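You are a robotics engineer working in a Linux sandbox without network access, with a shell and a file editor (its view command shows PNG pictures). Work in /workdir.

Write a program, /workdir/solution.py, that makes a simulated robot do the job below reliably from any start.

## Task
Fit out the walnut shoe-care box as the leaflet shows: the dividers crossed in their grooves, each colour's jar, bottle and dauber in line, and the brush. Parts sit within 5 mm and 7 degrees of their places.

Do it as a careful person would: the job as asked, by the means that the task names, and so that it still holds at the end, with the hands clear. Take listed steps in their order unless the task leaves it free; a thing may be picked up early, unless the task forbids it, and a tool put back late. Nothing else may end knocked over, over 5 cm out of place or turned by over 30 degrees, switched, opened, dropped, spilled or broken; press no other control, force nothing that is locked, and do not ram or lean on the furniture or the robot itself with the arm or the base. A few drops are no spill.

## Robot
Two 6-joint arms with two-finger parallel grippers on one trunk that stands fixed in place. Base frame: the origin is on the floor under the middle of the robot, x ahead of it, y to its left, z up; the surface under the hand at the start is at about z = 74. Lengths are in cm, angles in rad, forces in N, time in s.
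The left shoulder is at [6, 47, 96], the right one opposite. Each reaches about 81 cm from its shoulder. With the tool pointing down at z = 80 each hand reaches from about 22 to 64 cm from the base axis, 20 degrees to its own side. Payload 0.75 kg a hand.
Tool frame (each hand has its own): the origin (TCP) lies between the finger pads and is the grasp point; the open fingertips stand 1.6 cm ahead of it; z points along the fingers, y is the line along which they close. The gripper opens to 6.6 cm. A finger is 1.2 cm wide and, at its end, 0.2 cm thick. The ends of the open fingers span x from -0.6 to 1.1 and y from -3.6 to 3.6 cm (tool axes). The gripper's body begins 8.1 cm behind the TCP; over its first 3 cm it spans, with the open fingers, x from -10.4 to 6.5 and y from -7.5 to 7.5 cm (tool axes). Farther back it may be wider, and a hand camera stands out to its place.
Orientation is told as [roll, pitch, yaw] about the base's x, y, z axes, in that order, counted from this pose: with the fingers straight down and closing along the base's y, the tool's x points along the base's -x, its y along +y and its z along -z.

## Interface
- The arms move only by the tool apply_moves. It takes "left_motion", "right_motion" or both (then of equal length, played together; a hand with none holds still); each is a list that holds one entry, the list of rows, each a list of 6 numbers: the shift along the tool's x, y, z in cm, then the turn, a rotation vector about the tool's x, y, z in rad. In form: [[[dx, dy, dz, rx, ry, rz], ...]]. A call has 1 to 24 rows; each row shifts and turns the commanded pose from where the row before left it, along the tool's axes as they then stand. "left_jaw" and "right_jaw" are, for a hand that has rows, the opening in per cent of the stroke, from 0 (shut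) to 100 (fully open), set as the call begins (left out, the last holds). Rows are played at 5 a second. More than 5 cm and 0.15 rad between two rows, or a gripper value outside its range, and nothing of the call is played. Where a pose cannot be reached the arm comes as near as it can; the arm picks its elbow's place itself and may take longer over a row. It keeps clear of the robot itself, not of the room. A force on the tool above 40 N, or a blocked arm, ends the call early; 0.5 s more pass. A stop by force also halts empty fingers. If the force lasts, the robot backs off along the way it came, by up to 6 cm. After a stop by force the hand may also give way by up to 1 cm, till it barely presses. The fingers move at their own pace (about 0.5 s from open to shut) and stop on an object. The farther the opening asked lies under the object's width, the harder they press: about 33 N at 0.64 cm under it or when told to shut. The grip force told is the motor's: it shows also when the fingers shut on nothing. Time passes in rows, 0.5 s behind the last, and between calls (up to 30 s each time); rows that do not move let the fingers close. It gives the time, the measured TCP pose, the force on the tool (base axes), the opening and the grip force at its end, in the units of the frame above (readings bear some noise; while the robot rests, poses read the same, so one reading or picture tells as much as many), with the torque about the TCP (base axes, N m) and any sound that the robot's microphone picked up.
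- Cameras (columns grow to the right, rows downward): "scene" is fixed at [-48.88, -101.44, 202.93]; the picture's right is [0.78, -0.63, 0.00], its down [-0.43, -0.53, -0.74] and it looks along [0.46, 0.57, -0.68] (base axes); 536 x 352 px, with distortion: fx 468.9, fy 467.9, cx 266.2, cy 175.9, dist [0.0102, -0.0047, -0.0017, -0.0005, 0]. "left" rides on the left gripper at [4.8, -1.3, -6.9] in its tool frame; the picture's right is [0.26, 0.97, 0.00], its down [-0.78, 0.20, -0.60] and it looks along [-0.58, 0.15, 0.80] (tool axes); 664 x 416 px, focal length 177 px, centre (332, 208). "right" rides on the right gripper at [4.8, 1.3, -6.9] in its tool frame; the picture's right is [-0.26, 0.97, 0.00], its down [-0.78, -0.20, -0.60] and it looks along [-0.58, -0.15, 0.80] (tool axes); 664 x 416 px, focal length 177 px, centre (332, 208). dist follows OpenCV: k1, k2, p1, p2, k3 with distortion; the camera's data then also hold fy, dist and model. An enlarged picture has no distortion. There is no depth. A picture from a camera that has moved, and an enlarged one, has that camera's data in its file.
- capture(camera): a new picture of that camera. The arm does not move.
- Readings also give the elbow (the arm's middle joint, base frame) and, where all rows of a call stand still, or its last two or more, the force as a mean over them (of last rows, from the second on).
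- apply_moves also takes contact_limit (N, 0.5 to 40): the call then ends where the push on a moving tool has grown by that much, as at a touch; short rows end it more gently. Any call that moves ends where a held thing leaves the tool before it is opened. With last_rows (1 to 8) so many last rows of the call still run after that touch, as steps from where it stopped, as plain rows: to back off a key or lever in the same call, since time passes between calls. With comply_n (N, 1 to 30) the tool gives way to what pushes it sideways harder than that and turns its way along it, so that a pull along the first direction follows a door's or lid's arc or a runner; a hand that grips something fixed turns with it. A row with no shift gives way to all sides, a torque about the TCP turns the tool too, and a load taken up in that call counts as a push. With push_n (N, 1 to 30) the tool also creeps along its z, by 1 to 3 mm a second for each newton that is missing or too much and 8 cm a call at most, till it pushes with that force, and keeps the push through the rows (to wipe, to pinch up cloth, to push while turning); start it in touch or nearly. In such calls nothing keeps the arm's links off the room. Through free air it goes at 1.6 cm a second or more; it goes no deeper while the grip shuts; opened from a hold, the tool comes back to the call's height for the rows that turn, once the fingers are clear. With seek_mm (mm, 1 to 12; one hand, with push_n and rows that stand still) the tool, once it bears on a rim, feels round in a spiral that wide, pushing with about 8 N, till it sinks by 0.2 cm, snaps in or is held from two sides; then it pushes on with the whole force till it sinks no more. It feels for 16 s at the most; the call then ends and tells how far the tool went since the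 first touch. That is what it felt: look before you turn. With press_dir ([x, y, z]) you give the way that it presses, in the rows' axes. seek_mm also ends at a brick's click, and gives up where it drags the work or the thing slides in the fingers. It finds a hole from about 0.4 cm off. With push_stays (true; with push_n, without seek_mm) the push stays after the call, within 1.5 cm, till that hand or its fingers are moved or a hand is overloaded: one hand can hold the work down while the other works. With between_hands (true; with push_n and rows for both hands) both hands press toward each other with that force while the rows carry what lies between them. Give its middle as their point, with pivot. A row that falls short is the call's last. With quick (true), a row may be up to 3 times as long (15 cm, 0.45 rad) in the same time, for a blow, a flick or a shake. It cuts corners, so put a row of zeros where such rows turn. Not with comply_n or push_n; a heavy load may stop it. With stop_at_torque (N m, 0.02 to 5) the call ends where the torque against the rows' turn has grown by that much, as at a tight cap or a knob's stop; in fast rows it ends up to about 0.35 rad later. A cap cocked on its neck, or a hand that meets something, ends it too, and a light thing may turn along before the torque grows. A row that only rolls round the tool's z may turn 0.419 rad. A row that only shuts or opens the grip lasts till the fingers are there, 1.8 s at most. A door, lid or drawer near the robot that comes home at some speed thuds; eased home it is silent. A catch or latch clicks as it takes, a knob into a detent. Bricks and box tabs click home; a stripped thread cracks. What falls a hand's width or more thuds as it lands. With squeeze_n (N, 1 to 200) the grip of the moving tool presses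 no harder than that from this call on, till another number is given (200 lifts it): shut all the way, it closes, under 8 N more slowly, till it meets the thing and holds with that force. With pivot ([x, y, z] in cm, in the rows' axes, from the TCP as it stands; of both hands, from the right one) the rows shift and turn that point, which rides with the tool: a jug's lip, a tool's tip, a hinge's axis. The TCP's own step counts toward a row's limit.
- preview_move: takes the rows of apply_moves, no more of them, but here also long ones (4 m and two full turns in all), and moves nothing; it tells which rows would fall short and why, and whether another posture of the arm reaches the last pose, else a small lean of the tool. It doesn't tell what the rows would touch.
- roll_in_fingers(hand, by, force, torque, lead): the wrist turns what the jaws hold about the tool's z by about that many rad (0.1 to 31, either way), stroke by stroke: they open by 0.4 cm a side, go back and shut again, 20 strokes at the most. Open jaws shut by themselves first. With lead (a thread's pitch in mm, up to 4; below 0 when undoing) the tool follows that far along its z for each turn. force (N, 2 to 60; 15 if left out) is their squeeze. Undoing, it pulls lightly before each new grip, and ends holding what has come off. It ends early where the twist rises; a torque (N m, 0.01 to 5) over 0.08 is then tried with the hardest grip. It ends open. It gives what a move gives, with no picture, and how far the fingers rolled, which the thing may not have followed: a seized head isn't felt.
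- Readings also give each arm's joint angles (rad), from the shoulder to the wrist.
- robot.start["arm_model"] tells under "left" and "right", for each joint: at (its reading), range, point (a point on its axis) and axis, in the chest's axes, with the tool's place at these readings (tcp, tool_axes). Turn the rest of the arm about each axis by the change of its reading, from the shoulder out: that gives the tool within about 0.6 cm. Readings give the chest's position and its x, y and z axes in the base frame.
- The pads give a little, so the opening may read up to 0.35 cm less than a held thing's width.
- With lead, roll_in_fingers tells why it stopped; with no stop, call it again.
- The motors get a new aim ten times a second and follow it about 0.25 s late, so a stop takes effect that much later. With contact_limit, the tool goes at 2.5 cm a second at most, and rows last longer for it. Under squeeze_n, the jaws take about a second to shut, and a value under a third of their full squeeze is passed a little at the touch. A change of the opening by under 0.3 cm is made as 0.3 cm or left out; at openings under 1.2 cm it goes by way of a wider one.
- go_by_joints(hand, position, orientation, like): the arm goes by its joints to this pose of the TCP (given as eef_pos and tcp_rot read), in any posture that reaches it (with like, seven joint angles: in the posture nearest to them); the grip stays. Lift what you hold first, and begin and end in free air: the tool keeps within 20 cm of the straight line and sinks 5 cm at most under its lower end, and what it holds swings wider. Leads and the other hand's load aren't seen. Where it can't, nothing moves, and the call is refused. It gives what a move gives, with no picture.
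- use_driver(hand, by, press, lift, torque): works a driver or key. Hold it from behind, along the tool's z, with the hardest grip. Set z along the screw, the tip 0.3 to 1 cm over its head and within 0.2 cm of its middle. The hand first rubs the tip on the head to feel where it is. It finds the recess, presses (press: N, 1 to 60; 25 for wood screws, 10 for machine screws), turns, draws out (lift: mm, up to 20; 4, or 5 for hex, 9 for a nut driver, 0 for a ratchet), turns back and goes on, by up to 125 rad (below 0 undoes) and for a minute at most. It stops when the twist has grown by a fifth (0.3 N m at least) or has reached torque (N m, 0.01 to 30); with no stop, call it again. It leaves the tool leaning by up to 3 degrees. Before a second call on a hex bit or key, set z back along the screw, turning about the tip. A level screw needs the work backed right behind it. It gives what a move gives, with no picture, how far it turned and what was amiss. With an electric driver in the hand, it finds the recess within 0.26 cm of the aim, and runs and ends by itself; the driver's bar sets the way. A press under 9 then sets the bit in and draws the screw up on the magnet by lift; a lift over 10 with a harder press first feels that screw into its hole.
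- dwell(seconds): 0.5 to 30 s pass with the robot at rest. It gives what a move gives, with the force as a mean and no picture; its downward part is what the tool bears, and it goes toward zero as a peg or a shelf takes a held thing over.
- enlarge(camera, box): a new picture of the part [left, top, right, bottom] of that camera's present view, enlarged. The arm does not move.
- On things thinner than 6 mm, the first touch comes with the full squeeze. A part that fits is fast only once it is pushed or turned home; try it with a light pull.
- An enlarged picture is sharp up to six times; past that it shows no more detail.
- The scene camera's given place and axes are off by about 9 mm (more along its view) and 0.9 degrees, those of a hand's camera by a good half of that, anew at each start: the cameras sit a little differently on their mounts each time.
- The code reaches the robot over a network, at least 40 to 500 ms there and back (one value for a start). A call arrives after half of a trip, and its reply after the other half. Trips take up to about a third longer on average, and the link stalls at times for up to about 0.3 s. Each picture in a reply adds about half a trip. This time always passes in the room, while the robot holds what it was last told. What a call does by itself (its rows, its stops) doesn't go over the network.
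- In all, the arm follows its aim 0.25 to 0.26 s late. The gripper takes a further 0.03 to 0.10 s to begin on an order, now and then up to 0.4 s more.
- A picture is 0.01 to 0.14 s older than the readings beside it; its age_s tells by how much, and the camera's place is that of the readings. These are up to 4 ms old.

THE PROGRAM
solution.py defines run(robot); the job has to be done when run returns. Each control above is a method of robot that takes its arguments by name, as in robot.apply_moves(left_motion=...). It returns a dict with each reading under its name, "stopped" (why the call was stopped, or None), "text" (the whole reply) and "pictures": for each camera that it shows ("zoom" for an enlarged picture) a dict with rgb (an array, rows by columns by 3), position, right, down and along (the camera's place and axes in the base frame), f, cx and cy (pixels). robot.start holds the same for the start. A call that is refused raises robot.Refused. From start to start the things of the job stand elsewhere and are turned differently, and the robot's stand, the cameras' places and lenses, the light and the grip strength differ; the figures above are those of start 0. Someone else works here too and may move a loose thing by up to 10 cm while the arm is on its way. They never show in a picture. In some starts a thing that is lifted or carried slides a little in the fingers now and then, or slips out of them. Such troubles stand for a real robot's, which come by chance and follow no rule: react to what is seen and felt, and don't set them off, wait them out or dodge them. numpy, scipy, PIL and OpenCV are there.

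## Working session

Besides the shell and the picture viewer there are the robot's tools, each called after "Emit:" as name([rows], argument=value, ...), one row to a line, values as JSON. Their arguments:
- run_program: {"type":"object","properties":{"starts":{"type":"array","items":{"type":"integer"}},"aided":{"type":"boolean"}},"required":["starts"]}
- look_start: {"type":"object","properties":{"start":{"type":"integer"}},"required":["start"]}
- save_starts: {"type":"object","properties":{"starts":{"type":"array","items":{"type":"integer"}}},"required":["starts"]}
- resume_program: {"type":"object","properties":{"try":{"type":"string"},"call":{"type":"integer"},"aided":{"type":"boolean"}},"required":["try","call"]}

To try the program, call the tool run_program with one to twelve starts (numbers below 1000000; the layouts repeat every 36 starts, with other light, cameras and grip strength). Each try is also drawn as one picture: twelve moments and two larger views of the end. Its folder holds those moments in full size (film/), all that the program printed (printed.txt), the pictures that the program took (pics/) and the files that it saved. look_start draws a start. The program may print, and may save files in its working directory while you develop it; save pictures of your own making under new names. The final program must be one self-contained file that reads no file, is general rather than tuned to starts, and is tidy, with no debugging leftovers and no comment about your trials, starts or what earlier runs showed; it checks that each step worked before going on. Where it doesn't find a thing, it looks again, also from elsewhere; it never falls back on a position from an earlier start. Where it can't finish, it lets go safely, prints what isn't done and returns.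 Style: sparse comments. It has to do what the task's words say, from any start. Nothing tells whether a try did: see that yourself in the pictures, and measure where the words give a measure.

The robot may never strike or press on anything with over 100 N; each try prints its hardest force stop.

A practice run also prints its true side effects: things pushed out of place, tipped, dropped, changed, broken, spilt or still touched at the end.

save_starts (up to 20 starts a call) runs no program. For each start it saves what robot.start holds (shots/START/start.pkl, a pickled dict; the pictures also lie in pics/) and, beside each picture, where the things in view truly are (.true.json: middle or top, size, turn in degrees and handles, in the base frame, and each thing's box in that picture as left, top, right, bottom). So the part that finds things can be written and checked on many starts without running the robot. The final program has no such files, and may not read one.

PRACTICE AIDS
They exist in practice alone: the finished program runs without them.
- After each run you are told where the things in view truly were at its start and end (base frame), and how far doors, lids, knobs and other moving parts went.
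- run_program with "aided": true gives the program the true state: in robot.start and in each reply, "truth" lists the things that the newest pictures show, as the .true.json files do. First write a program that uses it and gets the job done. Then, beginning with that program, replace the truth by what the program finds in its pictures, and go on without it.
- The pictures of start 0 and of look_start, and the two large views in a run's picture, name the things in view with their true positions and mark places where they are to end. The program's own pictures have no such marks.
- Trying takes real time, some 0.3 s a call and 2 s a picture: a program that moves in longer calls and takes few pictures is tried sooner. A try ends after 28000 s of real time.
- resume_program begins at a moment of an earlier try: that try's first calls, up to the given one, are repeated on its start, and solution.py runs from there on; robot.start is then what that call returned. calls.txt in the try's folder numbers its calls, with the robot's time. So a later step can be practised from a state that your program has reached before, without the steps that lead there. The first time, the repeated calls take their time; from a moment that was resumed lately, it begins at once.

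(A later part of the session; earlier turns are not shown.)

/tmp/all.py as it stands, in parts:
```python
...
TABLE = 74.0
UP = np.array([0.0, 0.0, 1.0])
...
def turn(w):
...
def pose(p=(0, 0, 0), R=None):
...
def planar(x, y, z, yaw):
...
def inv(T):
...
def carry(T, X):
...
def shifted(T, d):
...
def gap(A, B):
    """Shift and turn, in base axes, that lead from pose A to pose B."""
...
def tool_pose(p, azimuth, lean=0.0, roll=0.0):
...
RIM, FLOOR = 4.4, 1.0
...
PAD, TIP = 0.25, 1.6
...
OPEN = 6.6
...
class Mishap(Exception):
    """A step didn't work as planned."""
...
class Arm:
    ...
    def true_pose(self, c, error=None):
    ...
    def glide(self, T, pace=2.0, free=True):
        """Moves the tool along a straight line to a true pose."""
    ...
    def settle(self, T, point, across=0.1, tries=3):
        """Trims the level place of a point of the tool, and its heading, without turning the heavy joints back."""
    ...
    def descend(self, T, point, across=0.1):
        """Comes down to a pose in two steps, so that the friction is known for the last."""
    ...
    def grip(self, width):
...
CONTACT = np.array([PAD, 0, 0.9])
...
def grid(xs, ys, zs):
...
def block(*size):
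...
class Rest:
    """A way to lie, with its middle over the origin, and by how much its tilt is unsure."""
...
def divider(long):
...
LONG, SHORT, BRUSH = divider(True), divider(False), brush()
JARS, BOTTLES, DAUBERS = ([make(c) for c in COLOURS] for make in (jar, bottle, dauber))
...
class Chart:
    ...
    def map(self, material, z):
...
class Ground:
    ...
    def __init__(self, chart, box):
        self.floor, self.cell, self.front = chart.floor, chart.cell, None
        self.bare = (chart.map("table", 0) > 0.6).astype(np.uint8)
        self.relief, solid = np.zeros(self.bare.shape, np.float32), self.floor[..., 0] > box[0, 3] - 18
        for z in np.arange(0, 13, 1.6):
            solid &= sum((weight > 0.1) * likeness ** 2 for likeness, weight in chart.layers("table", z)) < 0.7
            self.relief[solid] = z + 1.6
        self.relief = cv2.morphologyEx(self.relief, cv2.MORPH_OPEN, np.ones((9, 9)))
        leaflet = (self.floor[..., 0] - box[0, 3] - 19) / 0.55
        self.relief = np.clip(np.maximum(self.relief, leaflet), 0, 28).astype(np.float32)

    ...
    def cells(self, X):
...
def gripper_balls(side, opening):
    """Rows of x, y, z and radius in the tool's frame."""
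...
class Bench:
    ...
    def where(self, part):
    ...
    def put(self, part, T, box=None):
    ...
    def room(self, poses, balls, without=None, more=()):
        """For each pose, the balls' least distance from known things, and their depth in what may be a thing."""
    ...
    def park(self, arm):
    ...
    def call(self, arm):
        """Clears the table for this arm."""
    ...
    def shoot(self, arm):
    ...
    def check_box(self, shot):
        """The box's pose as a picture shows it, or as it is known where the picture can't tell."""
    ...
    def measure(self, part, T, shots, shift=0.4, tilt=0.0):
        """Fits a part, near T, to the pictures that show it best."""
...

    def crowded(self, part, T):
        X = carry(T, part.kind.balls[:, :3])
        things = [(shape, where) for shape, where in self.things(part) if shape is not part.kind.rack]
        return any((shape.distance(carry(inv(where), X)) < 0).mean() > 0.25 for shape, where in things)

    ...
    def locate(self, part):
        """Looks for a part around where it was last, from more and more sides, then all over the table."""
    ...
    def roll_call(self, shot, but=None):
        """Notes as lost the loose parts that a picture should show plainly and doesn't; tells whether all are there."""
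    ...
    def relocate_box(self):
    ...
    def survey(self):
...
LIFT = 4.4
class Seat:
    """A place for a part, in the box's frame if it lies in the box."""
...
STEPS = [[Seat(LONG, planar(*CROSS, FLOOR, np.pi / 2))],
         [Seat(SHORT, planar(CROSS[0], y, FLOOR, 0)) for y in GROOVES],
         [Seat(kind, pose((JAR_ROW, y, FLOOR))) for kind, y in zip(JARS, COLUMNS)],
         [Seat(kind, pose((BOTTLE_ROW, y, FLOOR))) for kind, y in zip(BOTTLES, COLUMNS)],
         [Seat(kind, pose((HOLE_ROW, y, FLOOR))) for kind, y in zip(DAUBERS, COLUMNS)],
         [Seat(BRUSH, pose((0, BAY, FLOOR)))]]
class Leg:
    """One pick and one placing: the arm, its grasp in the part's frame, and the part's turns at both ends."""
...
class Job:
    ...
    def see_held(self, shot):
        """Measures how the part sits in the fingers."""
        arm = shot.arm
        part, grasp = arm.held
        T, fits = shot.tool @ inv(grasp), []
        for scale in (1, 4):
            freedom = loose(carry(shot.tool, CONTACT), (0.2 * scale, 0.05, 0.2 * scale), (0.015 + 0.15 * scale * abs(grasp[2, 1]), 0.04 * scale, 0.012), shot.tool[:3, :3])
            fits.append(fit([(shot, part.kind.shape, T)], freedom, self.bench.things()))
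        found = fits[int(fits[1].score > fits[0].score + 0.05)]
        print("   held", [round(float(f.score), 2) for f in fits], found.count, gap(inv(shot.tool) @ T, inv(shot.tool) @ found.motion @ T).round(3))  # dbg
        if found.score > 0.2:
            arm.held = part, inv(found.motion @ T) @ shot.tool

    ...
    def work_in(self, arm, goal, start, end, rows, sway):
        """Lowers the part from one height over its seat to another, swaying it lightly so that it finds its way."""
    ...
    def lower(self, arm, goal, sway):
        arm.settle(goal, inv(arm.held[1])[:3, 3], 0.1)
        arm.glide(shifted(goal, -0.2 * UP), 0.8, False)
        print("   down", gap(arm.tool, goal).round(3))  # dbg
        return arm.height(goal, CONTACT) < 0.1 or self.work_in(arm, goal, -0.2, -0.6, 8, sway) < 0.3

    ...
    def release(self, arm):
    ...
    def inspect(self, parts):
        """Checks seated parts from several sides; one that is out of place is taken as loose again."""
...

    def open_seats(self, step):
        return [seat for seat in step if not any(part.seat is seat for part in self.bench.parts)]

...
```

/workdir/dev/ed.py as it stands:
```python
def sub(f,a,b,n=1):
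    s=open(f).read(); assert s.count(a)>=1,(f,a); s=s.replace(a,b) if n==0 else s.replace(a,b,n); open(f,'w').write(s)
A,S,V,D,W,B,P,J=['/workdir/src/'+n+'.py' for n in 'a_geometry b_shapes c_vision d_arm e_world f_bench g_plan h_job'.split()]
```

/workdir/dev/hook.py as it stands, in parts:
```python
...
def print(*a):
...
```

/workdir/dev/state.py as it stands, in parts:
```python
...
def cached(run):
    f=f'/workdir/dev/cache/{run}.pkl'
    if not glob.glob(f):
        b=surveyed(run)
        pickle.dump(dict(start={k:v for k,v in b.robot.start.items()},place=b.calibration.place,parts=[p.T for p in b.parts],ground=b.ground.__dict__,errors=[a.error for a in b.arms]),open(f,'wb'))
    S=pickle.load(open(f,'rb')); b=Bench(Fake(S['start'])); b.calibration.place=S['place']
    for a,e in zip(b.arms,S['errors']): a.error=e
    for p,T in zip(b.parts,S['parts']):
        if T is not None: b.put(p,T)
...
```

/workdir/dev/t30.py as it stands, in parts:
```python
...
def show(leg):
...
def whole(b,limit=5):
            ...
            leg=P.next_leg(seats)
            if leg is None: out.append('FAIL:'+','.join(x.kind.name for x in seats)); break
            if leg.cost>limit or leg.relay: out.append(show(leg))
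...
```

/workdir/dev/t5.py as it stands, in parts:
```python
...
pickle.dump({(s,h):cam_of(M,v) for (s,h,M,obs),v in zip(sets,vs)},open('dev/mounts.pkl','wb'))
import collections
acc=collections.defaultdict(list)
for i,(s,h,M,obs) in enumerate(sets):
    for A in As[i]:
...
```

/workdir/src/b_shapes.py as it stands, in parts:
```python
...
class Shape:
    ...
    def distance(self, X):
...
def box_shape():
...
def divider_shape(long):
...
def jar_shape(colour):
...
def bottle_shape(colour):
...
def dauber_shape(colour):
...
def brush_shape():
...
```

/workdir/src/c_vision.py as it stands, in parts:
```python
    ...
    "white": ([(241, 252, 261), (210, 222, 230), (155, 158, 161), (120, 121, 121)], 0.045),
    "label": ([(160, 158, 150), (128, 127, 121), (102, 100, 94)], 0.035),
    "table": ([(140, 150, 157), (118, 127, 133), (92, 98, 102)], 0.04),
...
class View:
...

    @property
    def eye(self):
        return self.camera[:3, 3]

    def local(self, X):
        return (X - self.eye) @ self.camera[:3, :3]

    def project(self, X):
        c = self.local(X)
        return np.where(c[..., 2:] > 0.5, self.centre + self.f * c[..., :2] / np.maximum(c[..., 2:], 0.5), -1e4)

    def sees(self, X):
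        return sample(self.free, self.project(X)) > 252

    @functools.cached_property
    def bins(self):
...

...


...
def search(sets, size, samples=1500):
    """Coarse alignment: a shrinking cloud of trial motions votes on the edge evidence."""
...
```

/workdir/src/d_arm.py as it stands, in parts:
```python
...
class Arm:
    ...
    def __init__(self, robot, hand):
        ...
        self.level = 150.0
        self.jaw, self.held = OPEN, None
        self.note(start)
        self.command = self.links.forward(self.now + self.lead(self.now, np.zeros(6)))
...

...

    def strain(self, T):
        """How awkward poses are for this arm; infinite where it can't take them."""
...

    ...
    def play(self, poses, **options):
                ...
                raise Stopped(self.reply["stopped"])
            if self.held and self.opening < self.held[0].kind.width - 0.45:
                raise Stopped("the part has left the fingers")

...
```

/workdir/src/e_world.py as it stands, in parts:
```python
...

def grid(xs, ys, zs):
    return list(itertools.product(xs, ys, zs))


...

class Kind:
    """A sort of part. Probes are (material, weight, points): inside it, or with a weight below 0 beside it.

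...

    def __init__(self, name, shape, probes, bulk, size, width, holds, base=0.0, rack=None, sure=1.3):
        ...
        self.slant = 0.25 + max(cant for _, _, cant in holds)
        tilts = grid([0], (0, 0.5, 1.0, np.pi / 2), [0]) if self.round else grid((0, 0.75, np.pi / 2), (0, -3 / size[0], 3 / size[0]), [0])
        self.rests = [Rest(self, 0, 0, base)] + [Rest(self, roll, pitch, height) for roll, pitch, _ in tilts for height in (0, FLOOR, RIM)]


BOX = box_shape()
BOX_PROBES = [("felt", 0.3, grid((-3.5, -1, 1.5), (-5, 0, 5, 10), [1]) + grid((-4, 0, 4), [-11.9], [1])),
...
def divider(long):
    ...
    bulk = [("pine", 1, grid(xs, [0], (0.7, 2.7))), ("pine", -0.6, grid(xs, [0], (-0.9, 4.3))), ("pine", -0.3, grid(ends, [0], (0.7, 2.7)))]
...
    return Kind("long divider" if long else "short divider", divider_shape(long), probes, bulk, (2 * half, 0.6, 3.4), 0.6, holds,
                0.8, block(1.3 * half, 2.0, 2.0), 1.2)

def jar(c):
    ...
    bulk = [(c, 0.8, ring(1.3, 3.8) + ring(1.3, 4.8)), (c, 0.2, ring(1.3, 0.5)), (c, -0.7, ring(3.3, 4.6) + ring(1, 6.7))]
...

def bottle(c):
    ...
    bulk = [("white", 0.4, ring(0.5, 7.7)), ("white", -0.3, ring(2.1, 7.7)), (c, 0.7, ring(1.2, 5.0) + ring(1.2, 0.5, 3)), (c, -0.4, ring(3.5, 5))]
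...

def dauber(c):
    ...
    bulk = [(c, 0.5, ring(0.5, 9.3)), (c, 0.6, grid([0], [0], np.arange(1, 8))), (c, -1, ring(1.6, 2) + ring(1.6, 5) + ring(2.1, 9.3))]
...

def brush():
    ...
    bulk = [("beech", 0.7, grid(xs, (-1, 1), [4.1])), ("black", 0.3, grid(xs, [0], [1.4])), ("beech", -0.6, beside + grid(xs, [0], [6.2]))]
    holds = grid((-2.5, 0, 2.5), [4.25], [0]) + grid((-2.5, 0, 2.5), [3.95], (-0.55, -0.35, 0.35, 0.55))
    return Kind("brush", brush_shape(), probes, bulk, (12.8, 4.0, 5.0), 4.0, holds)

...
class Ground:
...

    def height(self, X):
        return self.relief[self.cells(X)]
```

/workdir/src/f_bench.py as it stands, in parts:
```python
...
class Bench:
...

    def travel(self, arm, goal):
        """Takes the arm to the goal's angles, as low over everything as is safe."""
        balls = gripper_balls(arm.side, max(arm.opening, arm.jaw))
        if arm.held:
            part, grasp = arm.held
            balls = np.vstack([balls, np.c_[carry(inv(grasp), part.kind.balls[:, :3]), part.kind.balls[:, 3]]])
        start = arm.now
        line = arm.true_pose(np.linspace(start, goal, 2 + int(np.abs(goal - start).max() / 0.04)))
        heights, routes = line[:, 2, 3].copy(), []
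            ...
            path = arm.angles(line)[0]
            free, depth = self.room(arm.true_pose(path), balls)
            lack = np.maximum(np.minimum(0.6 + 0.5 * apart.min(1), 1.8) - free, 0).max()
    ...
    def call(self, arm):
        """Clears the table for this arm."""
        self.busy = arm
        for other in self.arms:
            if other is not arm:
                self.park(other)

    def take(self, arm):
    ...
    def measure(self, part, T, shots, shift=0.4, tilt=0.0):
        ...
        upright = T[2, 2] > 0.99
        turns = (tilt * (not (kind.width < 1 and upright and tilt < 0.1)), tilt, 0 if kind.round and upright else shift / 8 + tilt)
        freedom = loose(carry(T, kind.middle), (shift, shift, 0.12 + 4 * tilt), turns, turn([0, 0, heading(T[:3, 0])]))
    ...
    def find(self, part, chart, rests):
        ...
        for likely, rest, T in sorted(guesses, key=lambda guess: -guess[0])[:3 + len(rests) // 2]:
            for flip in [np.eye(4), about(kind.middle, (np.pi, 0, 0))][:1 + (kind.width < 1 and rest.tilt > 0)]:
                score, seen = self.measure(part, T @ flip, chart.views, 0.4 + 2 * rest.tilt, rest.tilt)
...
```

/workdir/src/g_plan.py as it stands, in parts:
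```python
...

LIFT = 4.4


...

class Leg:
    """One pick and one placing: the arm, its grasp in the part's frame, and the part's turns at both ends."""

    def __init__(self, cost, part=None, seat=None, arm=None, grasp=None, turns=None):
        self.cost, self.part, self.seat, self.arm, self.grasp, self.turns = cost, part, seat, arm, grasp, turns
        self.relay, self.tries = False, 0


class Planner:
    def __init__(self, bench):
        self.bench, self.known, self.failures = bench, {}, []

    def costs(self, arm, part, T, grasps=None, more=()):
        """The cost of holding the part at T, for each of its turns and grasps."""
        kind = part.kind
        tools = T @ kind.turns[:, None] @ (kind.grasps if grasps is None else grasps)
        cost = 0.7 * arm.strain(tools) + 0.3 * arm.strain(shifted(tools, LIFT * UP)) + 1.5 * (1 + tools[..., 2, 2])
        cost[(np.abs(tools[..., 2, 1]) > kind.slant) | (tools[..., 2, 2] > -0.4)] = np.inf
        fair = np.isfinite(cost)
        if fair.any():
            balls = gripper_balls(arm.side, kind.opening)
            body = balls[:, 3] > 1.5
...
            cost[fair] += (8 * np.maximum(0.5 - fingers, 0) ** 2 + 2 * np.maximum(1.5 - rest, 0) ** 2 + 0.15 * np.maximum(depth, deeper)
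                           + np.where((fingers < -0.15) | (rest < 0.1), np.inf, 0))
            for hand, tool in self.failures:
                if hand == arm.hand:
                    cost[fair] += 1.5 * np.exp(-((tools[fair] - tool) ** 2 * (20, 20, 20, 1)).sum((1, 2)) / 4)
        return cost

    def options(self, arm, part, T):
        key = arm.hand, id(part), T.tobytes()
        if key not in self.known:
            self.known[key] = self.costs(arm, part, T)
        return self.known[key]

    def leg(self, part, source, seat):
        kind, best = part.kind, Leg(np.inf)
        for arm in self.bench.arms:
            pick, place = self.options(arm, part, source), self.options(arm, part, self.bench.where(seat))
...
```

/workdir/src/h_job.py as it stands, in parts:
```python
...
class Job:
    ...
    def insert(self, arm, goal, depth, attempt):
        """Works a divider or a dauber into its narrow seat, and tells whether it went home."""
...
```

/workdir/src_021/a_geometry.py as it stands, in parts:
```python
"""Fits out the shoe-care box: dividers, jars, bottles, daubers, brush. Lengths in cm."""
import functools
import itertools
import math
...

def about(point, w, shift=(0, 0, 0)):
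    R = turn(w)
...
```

```bash
cd /workdir && python3 - <<'E'
import sys,re; sys.path.insert(0,'/workdir/dev')
from ed import *
sub(V,'[(160, 158, 150), (128, 127, 121), (102, 100, 94)], 0.035','[(160, 160, 157), (126, 125, 121), (98, 96, 92)], 0.03')
# gripper balls move to the shapes
s=open(B).read(); m=re.search(r'def gripper_balls.*?return np.array\(balls\)\n\n\n',s,re.S); open(B,'w').write(s.replace(m[0],''))
open(S,'a').write('\n\n'+m[0].rstrip()+'\n')
s=open(W).read()
a,b=s.index('class Kind:'),s.index('BOX = box_shape()')
s=s[:a]+'''class Grips:
    """Grasps that close on one width, as tool poses in the part's frame, and how awkward each is.

    A way is x and z of the spot, the tool's cant about x, its lean, and how far its tips pass the spot."""

    def __init__(self, shape, width, ways, steepest=np.pi):
        ways = np.array(ways)
        poses = np.array([pose((x, 0, z), turn([cant, 0, 0])) @ tool_pose((0, 0, 0), 0, lean) @ pose((-PAD, 0, past - TIP))
                          for x, z, cant, lean, past in ways])
        balls = np.vstack([gripper_balls(side, width) for side in (1, -1)])
        clear = (shape.distance(carry(poses, balls[:, :3])) - 1.25 * balls[:, 3])[:, balls[:, 3] > 0.4].min(1) > -0.2
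        x, _, cant, lean, _ = ways[clear].T
        skew = np.abs(np.sin(2 * cant))
        self.width, self.poses, self.slant = width, poses[clear], 0.25 + skew.max() / 2
        self.awkward = 0.04 * x * x + 0.5 * (lean < -0.1) + 3 * (lean > steepest) + 3 * (skew > 0.1) + 2 * skew


class Kind:
    """A sort of part. Probes are (material, weight, points): inside it, or with a weight below 0 beside it.

    The probes fit a part that stands, the bulk fits it any way up. The grips seat it; the spare ones only pass it on."""

    def __init__(self, name, shape, probes, bulk, size, grips, spare, base=0.0, rack=None, sure=1.3):
        self.name, self.shape, self.probes, self.bulk, self.size = name, shape, probes, bulk, np.array(size)
        self.grips, self.spare, self.rack, self.sure = Grips(shape, *grips), Grips(shape, *spare), rack, sure
        self.round, self.flat = size[0] == size[1], size[1] < 1
        self.middle = np.array([0, 0, size[2] / 2])
        r = size[1] / 2
        self.balls = np.array([(x, 0, z, r) for x in np.linspace(r - size[0] / 2, size[0] / 2 - r, 1 if self.round else 9)
                               for z in np.linspace(r, size[2] - r, 4 if self.round else 2)])
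        self.turns = np.array([planar(0, 0, 0, a) for a in np.arange(0, 2 * np.pi, np.pi / (12 if self.round else 1))])
        tilts = grid([0], (0, 0.5, 1.0, np.pi / 2), [0]) if self.round else grid((0, 0.75, np.pi / 2), (0, -3 / size[0], 3 / size[0]), [0])
        self.rests = [Rest(self, 0, 0, base)] + [Rest(self, roll, pitch, height) for roll, pitch, _ in tilts for height in (0, FLOOR, RIM)]


LEANS = np.radians(np.r_[-64:-40:4, -40:40:8, 40:65:4])
SIDELONG = np.radians([-120, -105, -90, -75, -60, 60, 75, 90, 105, 120])
ACROSS = grid((-np.pi / 2, np.pi / 2), np.radians(np.arange(-40, 41, 10)))
'''+s[b:]
open(W,'w').write(s)
sub(W,'''def grid(xs, ys, zs):
    return list(itertools.product(xs, ys, zs))''','''def grid(*axes):
    return list(itertools.product(*axes))''')
sub(W,'''grid([0], (0, 0.5, 1.0, np.pi / 2), [0]) if self.round else grid((0, 0.75, np.pi / 2), (0, -3 / size[0], 3 / size[0]), [0])''','''grid([0], (0, 0.5, 1.0, np.pi / 2)) if self.round else grid((0, 0.75, np.pi / 2), (0, -3 / size[0], 3 / size[0]))''')
sub(W,'for roll, pitch, _ in tilts','for roll, pitch in tilts')
sub(W,'''    holds = [(x, 2.75, 0) for x in ((-8.7, -2.9, 2.9, 8.7) if long else (-2.9, 2.9))]
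    return Kind("long divider" if long else "short divider", divider_shape(long), probes, bulk, (2 * half, 0.6, 3.4), 0.6, holds,
                0.8, block(1.3 * half, 2.0, 2.0), 1.2)''','''    grips = 0.6, grid((-8.7, -2.9, 2.9, 8.7) if long else (-2.9, 2.9), [2.75], [0], LEANS, [0.7])
    spare = 3.4, [(x, 1.7, cant, lean, 0.2 - abs(math.tan(lean)) / 2) for x in (-3.5, 3.5) for cant, lean in ACROSS]
    return Kind("long divider" if long else "short divider", divider_shape(long), probes, bulk, (2 * half, 0.6, 3.4), grips, spare,
                0.8, block(1.3 * half, 2.0, 2.0), 1.2)''')
sub(W,'''    return Kind(c + " jar", jar_shape(c), probes, bulk, (4.6, 4.6, 5.3), 4.1, [(0, 4.75, 0)])''','''    grips, spare = (4.1, grid([0], [4.75], [0], LEANS, [0.7])), (4.6, grid([0], [1.3], [0], SIDELONG, [0.7]))
    return Kind(c + " jar", jar_shape(c), probes, bulk, (4.6, 4.6, 5.3), grips, spare)''')
sub(W,'''    return Kind(c + " bottle", bottle_shape(c), probes, bulk, (4.5, 4.5, 8.4), 2.3, [(0, 7.45, 0)], sure=1.25)''','''    grips, spare = (2.3, grid([0], [7.45], [0], LEANS, [0.7])), (4.5, grid([0], [3.0], [0], SIDELONG, [0.7]))
    return Kind(c + " bottle", bottle_shape(c), probes, bulk, (4.5, 4.5, 8.4), grips, spare, sure=1.25)''')
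sub(W,'''    return Kind(c + " dauber", dauber_shape(c), probes, bulk, (2.2, 2.2, 10.4), 2.1, [(0, 9.3, 0)], 0.6, block(4.2, 4.2, 3.0), 1.0)''','''    grips, spare = (2.1, grid([0], [9.3], [0], LEANS, [0.7]), 0.66), (1.1, grid([0], (2.2, 5.4), [0], SIDELONG, [0.5]))
    return Kind(c + " dauber", dauber_shape(c), probes, bulk, (2.2, 2.2, 10.4), grips, spare, 0.6, block(4.2, 4.2, 3.0), 1.0)''')
sub(W,'''    holds = grid((-2.5, 0, 2.5), [4.25], [0]) + grid((-2.5, 0, 2.5), [3.95], (-0.55, -0.35, 0.35, 0.55))
    return Kind("brush", brush_shape(), probes, bulk, (12.8, 4.0, 5.0), 4.0, holds)''','''    spots = -2.5, 0, 2.5
    grips = 4.0, grid(spots, [4.25], [0], LEANS, [0.7]) + grid(spots, [3.95], (-0.55, -0.35, 0.35, 0.55), LEANS, [0.7])
    spare = 5.0, [(x, 2.5, cant, lean, 0.7) for x in (-3, 3) for cant, lean in ACROSS]
    return Kind("brush", brush_shape(), probes, bulk, (12.8, 4.0, 5.0), grips, spare)''')
sub(D,'''        self.jaw, self.held = OPEN, None
''','''        self.jaw, self.held, self.grips = OPEN, None, None
''')
sub(D,'self.held[0].kind.width - 0.45','self.grips.width - 0.45')
sub(B,'(kind.width < 1 and upright and tilt < 0.1)','(kind.flat and upright and tilt < 0.1)')
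sub(B,'(kind.width < 1 and rest.tilt > 0)','(kind.flat and rest.tilt > 0)')
sub(B,'''    def travel(self, arm, goal):
        """Takes the arm to the goal's angles, as low over everything as is safe."""
        balls = gripper_balls(arm.side, max(arm.opening, arm.jaw))
        if arm.held:
            part, grasp = arm.held
            balls = np.vstack([balls, np.c_[carry(inv(grasp), part.kind.balls[:, :3]), part.kind.balls[:, 3]]])
        start = arm.now
''','''    def other(self, arm):
        return self.arms[arm is self.arms[0]]

    def travel(self, arm, goal):
        """Takes the arm to the goal's angles, as low over everything as is safe."""
        balls, start, other = arm.balls, arm.now, self.other(arm)
        carried = [(other.held[0].kind.shape, other.load)] if other.held else []
''')
sub(B,'free, depth = self.room(arm.true_pose(path), balls)','free, depth = self.room(arm.true_pose(path), balls, more=carried)')
sub(B,'''        self.busy = arm
        for other in self.arms:
            if other is not arm:
                self.park(other)
''','''        self.busy = self.other(arm)
        self.park(self.busy)
        self.busy = arm
''')
sub(D,'''    def strain(self, T):''','''    @property
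    def load(self):
        """The pose of the held part."""
        return self.tool @ inv(self.held[1])

    @property
    def balls(self):
        """The gripper and what it holds, in the tool's frame."""
        balls = gripper_balls(self.side, max(self.opening, self.jaw))
        if self.held:
            part, grasp = self.held
            balls = np.vstack([balls, np.c_[carry(inv(grasp), part.kind.balls[:, :3]), part.kind.balls[:, 3]]])
        return balls

    def strain(self, T):''')
sub(A,'import functools\n','import collections\nimport functools\n')

s=open(P).read()
a=s.index('class Leg:')
s=s[:a]+'''class Leg:
    """One pick and one placing: the arm, its grasp in the part's frame, and the part's turns at both ends."""

    def __init__(self, cost=np.inf, part=None, seat=None, arm=None, grips=None, grasp=None, turns=None):
        self.cost, self.part, self.seat, self.arm, self.grips, self.grasp, self.turns = cost, part, seat, arm, grips, grasp, turns
        self.relay = False


def cheapest(legs):
    return min(legs, key=lambda leg: leg.cost, default=Leg())


class Planner:
    """Chooses arms and grasps. A part gets to its seat at once, by way of a station, or from hand to hand."""

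    def __init__(self, bench):
        self.bench, self.known = bench, {}
        self.failures, self.misses = [], collections.Counter()

    def costs(self, arm, part, T, grips, grasp=None, more=()):
        """The cost of holding the part at T, for each of its turns and grasps."""
        tools = T @ part.kind.turns[:, None] @ (grips.poses if grasp is None else grasp)
        cost = 0.7 * arm.strain(tools) + 0.3 * arm.strain(shifted(tools, LIFT * UP)) + 1.5 * (1 + tools[..., 2, 2])
        cost[(np.abs(tools[..., 2, 1]) > grips.slant) | (tools[..., 2, 2] > -0.4 + 0.2 * (grasp is not None))] = np.inf
        fair = np.isfinite(cost)
        if fair.any():
            balls = gripper_balls(arm.side, min(OPEN, grips.width + 1.7))
            body = balls[:, 3] > 1.5
            fingers, depth = self.bench.room(tools[fair], balls[~body], part, more)
            rest, deeper = self.bench.room(tools[fair], balls[body], part, more)
            cost[fair] += (8 * np.maximum(0.5 - fingers, 0) ** 2 + 2 * np.maximum(1.5 - rest, 0) ** 2 + 0.15 * np.maximum(depth, deeper)
                           + np.where((fingers < -0.15) | (rest < 0.1), np.inf, 0))
            for hand, tool in self.failures:
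                if hand == arm.hand:
                    cost[fair] += 1.5 * np.exp(-((tools[fair] - tool) ** 2 * (20, 20, 20, 1)).sum((1, 2)) / 4)
        return cost

    def options(self, arm, part, T):
        key = arm.hand, id(part), T.tobytes()
        if key not in self.known:
            self.known[key] = self.costs(arm, part, T, part.kind.grips)
        return self.known[key]

    def leg(self, part, source, seat):
        kind, legs = part.kind, []
        for arm in self.bench.arms:
            pick, place = self.options(arm, part, source), self.options(arm, part, self.bench.where(seat))
            cost = pick.min(0) + place.min(0) + kind.grips.awkward + 3 * self.misses[arm, seat]
            g = cost.argmin()
            legs.append(Leg(cost[g], part, seat, arm, kind.grips, kind.grips.poses[g], kind.turns[[pick[:, g].argmin(), place[:, g].argmin()]]))
        return cheapest(legs)

    def lift(self, part):
        """The leg that takes up a part by a spare grasp, for the other hand."""
        kind, legs = part.kind, []
        for arm in self.bench.arms:
            cost = self.costs(arm, part, self.bench.where(part), kind.spare) + kind.spare.awkward + HANDOVER
            t, g = np.unravel_index(cost.argmin(), cost.shape)
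            legs.append(Leg(cost[t, g], part, None, arm, kind.spare, kind.spare.poses[g], kind.turns[[t]]))
        return cheapest(legs)

    def stations(self, part):
        """Free places where the part can wait for another grasp."""
        bench, kind = self.bench, part.kind
        seats = STEPS[4] if kind in DAUBERS else STEPS[2] + STEPS[3] if kind.round else []
        seats = [s for s in seats if not bench.crowded(part, bench.where(s))]
        if kind in DAUBERS:
            return seats
        yaws = [0] if kind.round else np.arange(6) * np.pi / 6
        spots = np.array([planar(x, y, TABLE, yaw) for x, y, yaw in grid(np.arange(bench.ground.front, 60, 3.0), np.arange(-27, 28, 3.0), yaws)])
        spots = spots[bench.ground.bears(spots, kind.balls) & (bench.room(shifted(spots, 2 * UP), kind.balls, part)[0] > 1.5)]
        reach = np.max([np.linalg.norm(spots[:, :3, 3] - arm.links.shoulder, axis=1) for arm in bench.arms], 0)
        return seats + [Seat(kind, T, False) for T in spots[np.argsort(reach, kind="stable")][:8 if kind.round else 30]]

    def by_way_of(self, part, station, goals):
        """What it costs to stop at a station, and to go on from there."""
        toll = 2.5 if part.kind in JARS + BOTTLES else 4.0
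        return toll + cheapest(self.leg(part, self.bench.where(station), seat) for seat in goals).cost

    def plan(self, part, seat, direct=True):
        """The first leg of the easiest way to the seat."""
        source = self.bench.where(part)
        best = self.leg(part, source, seat) if direct else Leg()
        for station in self.stations(part) if best.cost > 4 else ():
            first = self.leg(part, source, station)
            if station is not seat and first.cost + 2.5 < best.cost:
                first.cost, first.relay = first.cost + self.by_way_of(part, station, [seat]), True
                best = cheapest([best, first])
        return cheapest([best, self.lift(part)]) if direct and best.cost > HANDOVER else best

    def onward(self, arm, seat):
        """The leg that takes the held part, as it sits in the fingers, to a seat."""
        part, grasp = arm.held
        cost = self.costs(arm, part, self.bench.where(seat), arm.grips, grasp)[:, 0] + 3 * self.misses[arm, seat]
        return Leg(cost.min(), part, seat, arm, arm.grips, grasp, part.kind.turns[[0, cost.argmin()]])

    def meeting_poses(self, giver):
        """Poses of the held part between the arms, with what they cost the giver."""
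        bench, (part, grasp) = self.bench, giver.held
        angles = grid(-giver.side * np.radians(np.arange(0, 121, 20)), np.radians(np.arange(0, 91, 15)), np.radians(np.arange(0, 360, 20)))
        tools = np.array([tool_pose((0, 0, 0), *a) for a in angles])
        tools = shifted(tools, -carry(tools @ inv(grasp), [part.kind.middle])[:, 0])
        tools = np.concatenate([shifted(tools, point) for point in grid((32, 40), [0], (TABLE + 15, TABLE + 22))])
        cost = giver.strain(tools) + giver.strain(backed(tools, 6)) + np.maximum(0.3 + giver.side * tools[:, 1, 2], 0) * 10
        tools, cost = tools[cost < 3], cost[cost < 3]
        free, depth = bench.room(tools, giver.balls)
        return tools @ inv(grasp), cost + 2 * np.maximum(3 - free, 0) + depth + 0.03 * (tools[:, 2, 3] - TABLE)

    def handover(self, giver, grips, onward):
        """The leg in which the other hand takes the held part in the air, given what each of its grasps costs from then on."""
        bench, (part, grasp), taker = self.bench, giver.held, self.bench.other(giver)
        places, base = self.meeting_poses(giver)
        theirs, mine = gripper_balls(giver.side, giver.opening + 1.2), gripper_balls(taker.side, min(OPEN, grips.width + 1.7))
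        points, legs = carry(np.array([grasp, backed(grasp, 3)]), theirs[:, :3]), []
        for g, turned in grid(np.flatnonzero(np.isfinite(onward)), part.kind.turns[::1 + part.kind.round]):
            tool = turned @ grips.poses[g]
            own = carry(np.array([backed(tool, d) for d in (0, 2, 5)]), mine[:, :3])
            space = (np.linalg.norm(own[:, :, None, None] - points, axis=-1) - mine[:, 3, None, None] - theirs[:, 3]).min(axis=(0, 2, 3))
            tight = 3 * np.maximum(np.where(mine[:, 3] > 1.5, 2.5, 1.2) - space, 0).max() ** 2
            if space.min() > 0.4 and len(places):
                tools = places @ tool
                cost = base + taker.strain(tools) + taker.strain(backed(tools, STAGE)) + np.maximum(0.3 + taker.side * tools[:, 1, 2], 0) * 10
                few = np.argsort(cost)[:6]
                free, depth = bench.room(tools[few], mine)
                cost = cost[few] + 2 * np.maximum(3 - free, 0) + depth + onward[g] + grips.awkward[g] + tight
                legs.append(Leg(cost.min(), part, Seat(part.kind, places[few[cost.argmin()]], False), taker, grips, grips.poses[g], [turned]))
        return cheapest(legs)

    def go_on(self, arm, goals, due):
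        """The next leg for a held part. Its goals may be taken now only if they are due."""
        self.known, part, taker = {}, arm.held[0], self.bench.other(arm)
        kind, direct = part.kind, goals if due else []
        stops = [(seat, 0.0) for seat in direct] + [(s, self.by_way_of(part, s, goals)) for s in self.stations(part) if s not in direct]
        best = Leg()
        for seat, later in stops if arm.grips is kind.grips else ():
            leg = self.onward(arm, seat)
            leg.cost, leg.relay = leg.cost + min(later, 40), seat not in direct
            best = cheapest([best, leg])
        if best.cost > 25 and stops:
            onward = np.min([self.options(taker, part, self.bench.where(seat)).min(0) + later for seat, later in stops], 0)
            best = cheapest([best, self.handover(arm, kind.grips, onward + HANDOVER)])
        return best if best.cost < 60 else self.handover(arm, kind.spare, np.zeros(len(kind.spare.poses)))

    def bars(self, seats, part):
        """Tells whether filling the seats would put a loose part out of the hands' reach."""
        bench, grips = self.bench, part.kind.grips
        if part.T is None or part.seat:
            return False
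        coming = [(seat.kind.shape, bench.where(seat)) for seat in seats]
        now, later = (np.min([self.costs(arm, part, bench.where(part), grips, more=more) + grips.awkward for arm in bench.arms])
                      for more in ((), coming))
        return later > now + 2

    def next_leg(self, seats):
        """Among the open seats of a step, those whose parts have to change hands come first."""
        self.known = {}
        brush = self.bench.parts[-1]
        if seats[0].kind in DAUBERS and self.bars(seats, brush):
            leg = self.plan(brush, STEPS[-1][0], direct=False)
            if np.isfinite(leg.cost):
                return leg
        legs = [self.plan(part, seat) for seat in seats for part in self.bench.parts
                if part.kind is seat.kind and part.T is not None and part.seat is None]
        legs = [leg for leg in legs if np.isfinite(leg.cost)]
        waiting = [leg for leg in legs if leg.part.boxed]
        relays = [leg for leg in legs if leg.relay]
        if seats[0].kind is SHORT or not legs:
            return min(waiting or legs, key=lambda leg: leg.cost, default=None)
        return max(waiting or relays or legs, key=lambda leg: leg.cost)
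'''
open(P,'w').write(s)
sub(P,'LIFT = 4.4\n','LIFT, STAGE = 4.4, 9.0  # how far a part is raised after a pick, and from how far a hand comes to take one over\nHANDOVER = 12.0\n')
sub(A,'''def about(point''','''def backed(T, d):
    return T @ pose((0, 0, -d))


def about(point''')
sub(W,'''    def height(self, X):
        return self.relief''','''    def bears(self, poses, balls):
        """Tells for each pose whether bare table lies under the balls, no nearer to its edge than the parts stood."""
        X = carry(poses, balls[:, :3]).reshape(-1, 3)
        return ((self.bare[self.cells(X)] > 0) & (X[:, 0] > self.front - 1)).reshape(len(poses), -1).all(1)

    def height(self, X):
        return self.relief''')
E
cat src/h_job.py | sed -n 1,50p
```

```text
# ---------------------------------------------------------------- the job

class Job:
    def __init__(self, robot):
        self.bench = Bench(robot)
        self.planner = Planner(self.bench)
        self.checked = []
        self.leg = None

    def pick(self, leg):
        bench, arm, part, kind = self.bench, leg.arm, leg.part, leg.part.kind
        bench.call(arm)
        arm.jaw = OPEN
        T = bench.where(part) @ leg.turns[0]
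        tip = carry(T @ leg.grasp, (PAD, 0, TIP))[2]
        above = max(1.0, (carry(T, kind.balls[:, :3])[:, 2] + kind.balls[:, 3]).max() - tip) + 0.6
        bench.travel(arm, arm.angles(shifted(T @ leg.grasp, (above + 2.5) * UP))[0])
        shot = bench.shoot(arm)
        bench.check_box(shot)
        score, seen = bench.measure(part, bench.where(part) @ leg.turns[0], [shot], 0.3, 0.0 if T[2, 2] > 0.999 else 0.03)
        print("  pick", kind.name, arm.hand, "score", round(score, 2), "off", gap(T, seen).round(2), "lean", round(math.degrees(math.acos(min(1, -(T @ leg.grasp)[2, 2])))), "cost", round(leg.cost, 1), "relay" * leg.relay)  # dbg
        if score < 0.27:
            part.T = None
            raise Mishap("the %s isn't where it was" % kind.name)
        bench.put(part, seen)
        if not bench.roll_call(shot, part):
            raise Mishap("something has moved")
        goal = seen @ leg.grasp
        cant = abs(leg.grasp[2, 1])
        arm.jaw = min(OPEN, kind.opening + 2.5 * cant)
        arm.glide(shifted(goal, above * UP))
        arm.settle(goal, CONTACT, 0.15)
        arm.descend(goal, CONTACT)
        grasp = inv(seen) @ arm.tool
        print("   down", gap(arm.tool, goal).round(3))  # dbg
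        arm.grip(0)
        print("   opening", arm.opening, gap(arm.tool, goal).round(3))  # dbg
        if not kind.width - 0.45 < arm.opening < kind.width + 0.25 + cant:
            self.planner.failures.append((arm.hand, goal))
            raise Mishap("the fingers missed the %s" % kind.name)
        grasp = grasp @ pose((0, carry(inv(grasp), carry(leg.grasp, CONTACT))[1], 0))
        arm.held, part.T = (part, grasp), None
        arm.glide(shifted(arm.tool, LIFT * UP), 1.2, False)

    def see_held(self, shot):
        """Measures how the part sits in the fingers."""
        arm = shot.arm
        part, grasp = arm.held
```

```bash
cd /workdir && python3 - <<'E'
import sys,re; sys.path.insert(0,'/workdir/dev')
from ed import *
s=open(J).read()
a,b=s.index('class Job:'),s.index('    def see_held')
s=s[:a]+'''def skew(grasp):
    """How far the fingers are canted against the faces of a brush or a divider."""
    return abs(grasp[1, 1] * grasp[2, 1])


class Job:
    def __init__(self, robot):
        self.bench = Bench(robot)
        self.planner = Planner(self.bench)
        self.checked, self.detours = [], 0

    def close_on(self, arm, leg, goal):
        arm.grip(0)
        print("   opening", arm.opening, gap(arm.tool, goal).round(3))  # dbg
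        if not -0.45 < arm.opening - leg.grips.width < 0.25 + skew(leg.grasp):
            self.planner.failures.append((arm.hand, goal))
            raise Mishap("the fingers missed the %s" % leg.part.kind.name)

    def pick(self, leg):
        bench, arm, part, kind = self.bench, leg.arm, leg.part, leg.part.kind
        bench.call(arm)
        arm.jaw, self.detours = OPEN, 0
        T = bench.where(part) @ leg.turns[0]
        tip = carry(T @ leg.grasp, (PAD, 0, TIP))[2]
        above = max(1.0, (carry(T, kind.balls[:, :3])[:, 2] + kind.balls[:, 3]).max() - tip) + 0.6
        bench.travel(arm, arm.angles(shifted(T @ leg.grasp, (above + 2.5) * UP))[0])
        shot = bench.shoot(arm)
        bench.check_box(shot)
        T = bench.where(part) @ leg.turns[0]
        score, seen = bench.measure_either(part, T, [shot], 0.3, 0.0 if T[2, 2] > 0.999 else 0.03)
        print("  pick", kind.name, arm.hand, "score", round(score, 2), "off", gap(T, seen).round(2), "lean", round(math.degrees(math.asin(leg.grasp[0, 2]))), "cost", round(leg.cost, 1), "relay" * leg.relay, "spare" * (leg.seat is None))  # dbg
        if score < 0.27:
            part.T = None
            raise Mishap("the %s isn't where it was" % kind.name)
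        bench.put(part, seen)
        if not bench.roll_call(shot, part) or seen[:3, 2] @ T[:3, 2] < 0.9:
            raise Mishap("something has moved")
        goal = seen @ leg.grasp
        arm.jaw = min(OPEN, leg.grips.width + 1.7 + 2.5 * skew(leg.grasp))
        goal = shifted(goal, max(0, TABLE + 0.05 - carry(goal, arm.balls[:, :3])[:, 2].min()) * UP)
        arm.glide(shifted(goal, above * UP))
        arm.settle(goal, CONTACT, 0.15)
        arm.descend(goal, CONTACT)
        grasp = inv(seen) @ arm.tool
        print("   down", gap(arm.tool, goal).round(3))  # dbg
        self.close_on(arm, leg, goal)
        grasp = grasp @ pose((0, carry(inv(grasp), carry(leg.grasp, CONTACT))[1], 0))
        arm.held, arm.grips, part.T = (part, grasp), leg.grips, None
        arm.glide(shifted(arm.tool, LIFT * UP), 1.2, False)

    def hand_over(self, giver, leg):
        bench, taker, part = self.bench, leg.arm, leg.part
        bench.call(giver)
        bench.travel(giver, giver.angles(leg.seat.T @ giver.held[1])[0])
        self.see_held(bench.shoot(giver))
        T = giver.load @ leg.turns[0]
        taker.jaw, bench.busy = OPEN, taker
        bench.travel(taker, taker.angles(backed(T @ leg.grasp, STAGE))[0])
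        try:
            taker.jaw = min(OPEN, leg.grips.width + 1.7)
            for distance in (4.5, 2.0):
                taker.glide(backed(T @ leg.grasp, distance), 1.5)
                score, seen = bench.measure_either(part, T, [bench.shoot(taker)], 0.35, 0.03)
                print("  take", part.kind.name, taker.hand, "score", round(score, 2), "off", gap(T, seen).round(2), "cost", round(leg.cost, 1))  # dbg
                if score < 0.25 or seen[:3, 2] @ T[:3, 2] < 0.9:
                    giver.held = part, giver.held[1] if score < 0.25 else inv(seen) @ giver.tool
                    raise Mishap("the %s isn't held as it seemed" % part.kind.name)
                T = seen
            taker.glide(T @ leg.grasp, 1.0)
            taker.settle(T @ leg.grasp, CONTACT)
            grasp = inv(T) @ taker.tool
            self.close_on(taker, leg, T @ leg.grasp)
        except Mishap:
            taker.grip(min(OPEN, leg.grips.width + 1.7))
            taker.glide(backed(taker.tool, STAGE), 1.5, False)
            raise
        taker.held, taker.grips, giver.held = (part, leg.grasp), leg.grips, None
        giver.grip(min(OPEN, giver.opening + 1.2))
        giver.glide(backed(giver.tool, 6), 1.5, False)
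        bench.call(taker)
        self.see_held(bench.shoot(taker))

'''+s[b:]
open(J,'w').write(s)
sub(J,'''            grasp = inv(T) @ taker.tool
''','')
sub(J,"0.15 * scale * abs(grasp[2, 1])","0.15 * scale * skew(grasp) * (not part.kind.round)")
sub(J,'''        return arm.height(goal, CONTACT) < 0.1 or self.work_in(arm, goal, -0.2, -0.6, 8, sway) < 0.3''','''        return arm.height(goal, CONTACT) < 0.1 or self.work_in(arm, goal, -0.2, -0.6, 8, sway) < 1.0''')
sub(J,'''            self.planner.failures.append((arm.hand, goal))
            raise Mishap("the %s doesn't go down"''','''            self.planner.failures.append((arm.hand, goal))
            self.planner.misses[arm, leg.seat] += 1
            raise Mishap("the %s doesn't go down"''')
s=open(J).read()
a,b=s.index('    def open_seats'),len(s)
s=s[:a]+'''    def abandon(self, arm):
        """Lays the held part down on a free spot, whichever way up."""
        bench, part, balls = self.bench, arm.held[0], arm.balls
        height = TABLE + (balls[:, 2] + balls[:, 3]).max() + 0.1
        spots = grid(np.arange(bench.ground.front, 60, 3.0), np.arange(-36, 37, 3.0), np.arange(8) * np.pi / 4)
        tools = np.array([tool_pose((x, y, height), azimuth) for x, y, azimuth in spots])
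        free, depth = bench.room(shifted(tools, 2 * UP), balls)
        goal = tools[(arm.strain(tools) + depth - 4 * free + 5 * ~bench.ground.bears(tools, balls[-len(part.kind.balls):])).argmin()]
        bench.call(arm)
        bench.travel(arm, arm.angles(shifted(goal, 2 * UP))[0])
        arm.glide(goal, 1.0, False)
        part.last = carry(arm.load, part.kind.middle)
        self.release(arm)

    def open_seats(self, step):
        return [seat for seat in step if not any(part.seat is seat for part in self.bench.parts)]

    def pass_on(self, arm, step):
        """Deals with a part that is in the hand with no leg under way."""
        part = arm.held[0]
        goals = [seat for seats in STEPS for seat in self.open_seats(seats) if seat.kind is part.kind]
        self.detours += 1
        leg = self.planner.go_on(arm, goals, goals[0] in step) if self.detours < 7 else Leg()
        if not np.isfinite(leg.cost):
            print("ABANDON", part.kind.name)  # dbg
            self.abandon(arm)
        elif leg.arm is arm:
            self.place(leg)
        else:
            self.hand_over(arm, leg)

    def advance(self):
        """Takes the next step, and tells whether there was one left."""
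        bench, planner = self.bench, self.planner
        step = next((step for step in STEPS if self.open_seats(step) or step not in self.checked), [])
        seats = self.open_seats(step)
        for arm in bench.arms:
            if arm.held:
                self.pass_on(arm, step)
                return True
        for part in bench.parts:
            if part.T is None and part.searches < 3:
                bench.locate(part)
        if not step:
            return False
        if not seats:
            if self.inspect([part for part in bench.parts if part.seat in step or part.seat and part.kind.round and step is STEPS[-1]]):
                self.checked.append(step)
            return True
        leg = planner.next_leg(seats)
        if leg is None:
            return any(part.T is None and part.searches < 3 for part in bench.parts)
        self.pick(leg)
        if leg.seat:
            self.place(leg)
        return True

    def recover(self, trouble):
        """Gets the busy arm clear, and finds out what the hands still hold."""
        bench, busy = self.bench, self.bench.busy
        for arm in bench.arms:
            if arm.held:
                held, part = arm.held, arm.held[0]
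                part.last, arm.held = carry(arm.load, part.kind.middle), None
                arm.grip(0)
                arm.held = held if arm.opening > arm.grips.width - 0.45 else None
        if busy.held:
            busy.glide(shifted(busy.tool, max(1.0, TABLE + RIM + 2 - busy.load[2, 3]) * UP), 1.0, False)
        elif busy.jaw < OPEN:
            self.release(busy)
        elif isinstance(trouble, Stopped):
            busy.glide(shifted(busy.tool, 3 * UP), 1.0, False)
        if isinstance(trouble, BoxMoved):
            bench.relocate_box()

    def run(self):
        bench, trouble = self.bench, None
        if not bench.survey():
            return
        for _ in range(90):
            try:
                if trouble:
                    self.recover(trouble)
                trouble = None
                if not self.advance():
                    break
            except Mishap as mishap:
                trouble = mishap
                print("MISHAP", trouble, "opening", bench.busy.opening, bench.busy.tool[:3, 3].round(1))  # dbg
        for arm in bench.arms:
            if arm.held:
                self.abandon(arm)
        for arm in bench.arms:
            bench.park(arm)
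        missing = [seat.kind.name for step in STEPS for seat in self.open_seats(step)]
        print("Not in place: " + ", ".join(missing) if missing else "The box is fitted out.")
'''
open(J,'w').write(s)
sub(B,'''    def crowded(self''','''    def measure_either(self, part, T, shots, shift, tilt):
        """As measure, but a divider that doesn't stand is also tried with its edges swapped."""
        flips = [np.eye(4)] + [about(part.kind.middle, (np.pi, 0, 0))] * bool(part.kind.flat and tilt)
        return max((self.measure(part, T @ flip, shots, shift, tilt) for flip in flips), key=lambda found: found[0])

    def crowded(self''')
sub(B,'''            for flip in [np.eye(4), about(kind.middle, (np.pi, 0, 0))][:1 + (kind.flat and rest.tilt > 0)]:
                score, seen = self.measure(part, T @ flip, chart.views, 0.4 + 2 * rest.tilt, rest.tilt)
                best = max(best, (likely + 1.5 * score, score, seen), key=lambda guess: guess[0])
''','''            score, seen = self.measure_either(part, T, chart.views, 0.4 + 2 * rest.tilt, rest.tilt)
            best = max(best, (likely + 1.5 * score, score, seen), key=lambda guess: guess[0])
''')
sub(W,'''        self.bare = (chart.map("table", 0) > 0.6).astype(np.uint8)
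''','''        self.bare = cv2.distanceTransform((chart.map("table", 0) > 0.6).astype(np.uint8), cv2.DIST_L2, 3) * self.cell
''')
sub(W,'''        X = carry(poses, balls[:, :3]).reshape(-1, 3)
        return ((self.bare[self.cells(X)] > 0) & (X[:, 0] > self.front - 1)).reshape(len(poses), -1).all(1)
''','''        X = carry(poses, balls[:, :3])
        bare = self.bare[self.cells(X.reshape(-1, 3))].reshape(len(poses), -1)
        return ((bare > 0.7 * balls[:, 3]) & (X[..., 0] > self.front - 1)).all(1)
''')
s=open('dev/t30.py').read()
s=s.replace("if leg is None: out","if leg is not None and leg.seat is None: out.append('SPARE '+show(leg)); break\n            if leg is None: out"); open('dev/t30.py','w').write(s)
E
rm dev/cache/*; python3 dev/t30.py 021_start{0,5,8,11,14} 022_start{3,7,12,13,15,16,19,23} 020_start10 019_start6; python3 - <<'E'
import sys; sys.path.insert(0,'/workdir/dev')
from lib import *
for k in [LONG,SHORT,JARS[0],BOTTLES[0],DAUBERS[0],BRUSH]: print(k.name,len(k.grips.poses),len(k.spare.poses),k.grips.slant,sorted(set(np.degrees(np.arcsin(k.grips.poses[:,0,2])).round().astype(int).tolist()))[::21])
E
```

```text
021_start0 13s 
021_start5 15s blaBl0:3>tab bruBr0:9>tab
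021_start8 14s shoDr0:5>tab shoDr0:5>tab blaDr32:6>box
021_start11 15s shoDr0:5>tab shoDr16:5>tab blaDr32:6>box FAIL:red dauber
021_start14 15s blaBl16:3>box bruBr32:8>tab
022_start3 13s shoDr0:5>tab
022_start7 10s 
022_start12 14s bruBl40:8>tab
022_start13 17s shoDr0:5>tab shoDr0:5>tab shoDr0:5>tab broDr-40:7>box blaDr-40:7>box bruBr24c-32:13>tab
022_start15 12s shoDr0:5>tab shoDr0:5>tab blaDr-44:10>box broDr-48:10>box
022_start16 10s shoDr0:5>tab blaDr-56:5
022_start19 12s shoDr0:5>tab shoDr0:5>tab blaDr32:7>box broDr-52:5
022_start23 12s shoDr0:7>tab blaDr32:9>box
020_start10 14s bluJl40:4>tab redBl0:3>tab bluBl16:3>tab
019_start6 13s shoDr0:5>tab blaDr-44:9>box broDr-56:6
long divider 64 36 0.25 [-64, 60]
short divider 42 36 0.25 [-64, 60]
black jar 23 10 0.25 [-64, 60]
black bottle 23 10 0.25 [-64, 60]
black dauber 23 20 0.25 [-64, 60]
brush 316 36 0.6956036800307177 [-64, 60]
```

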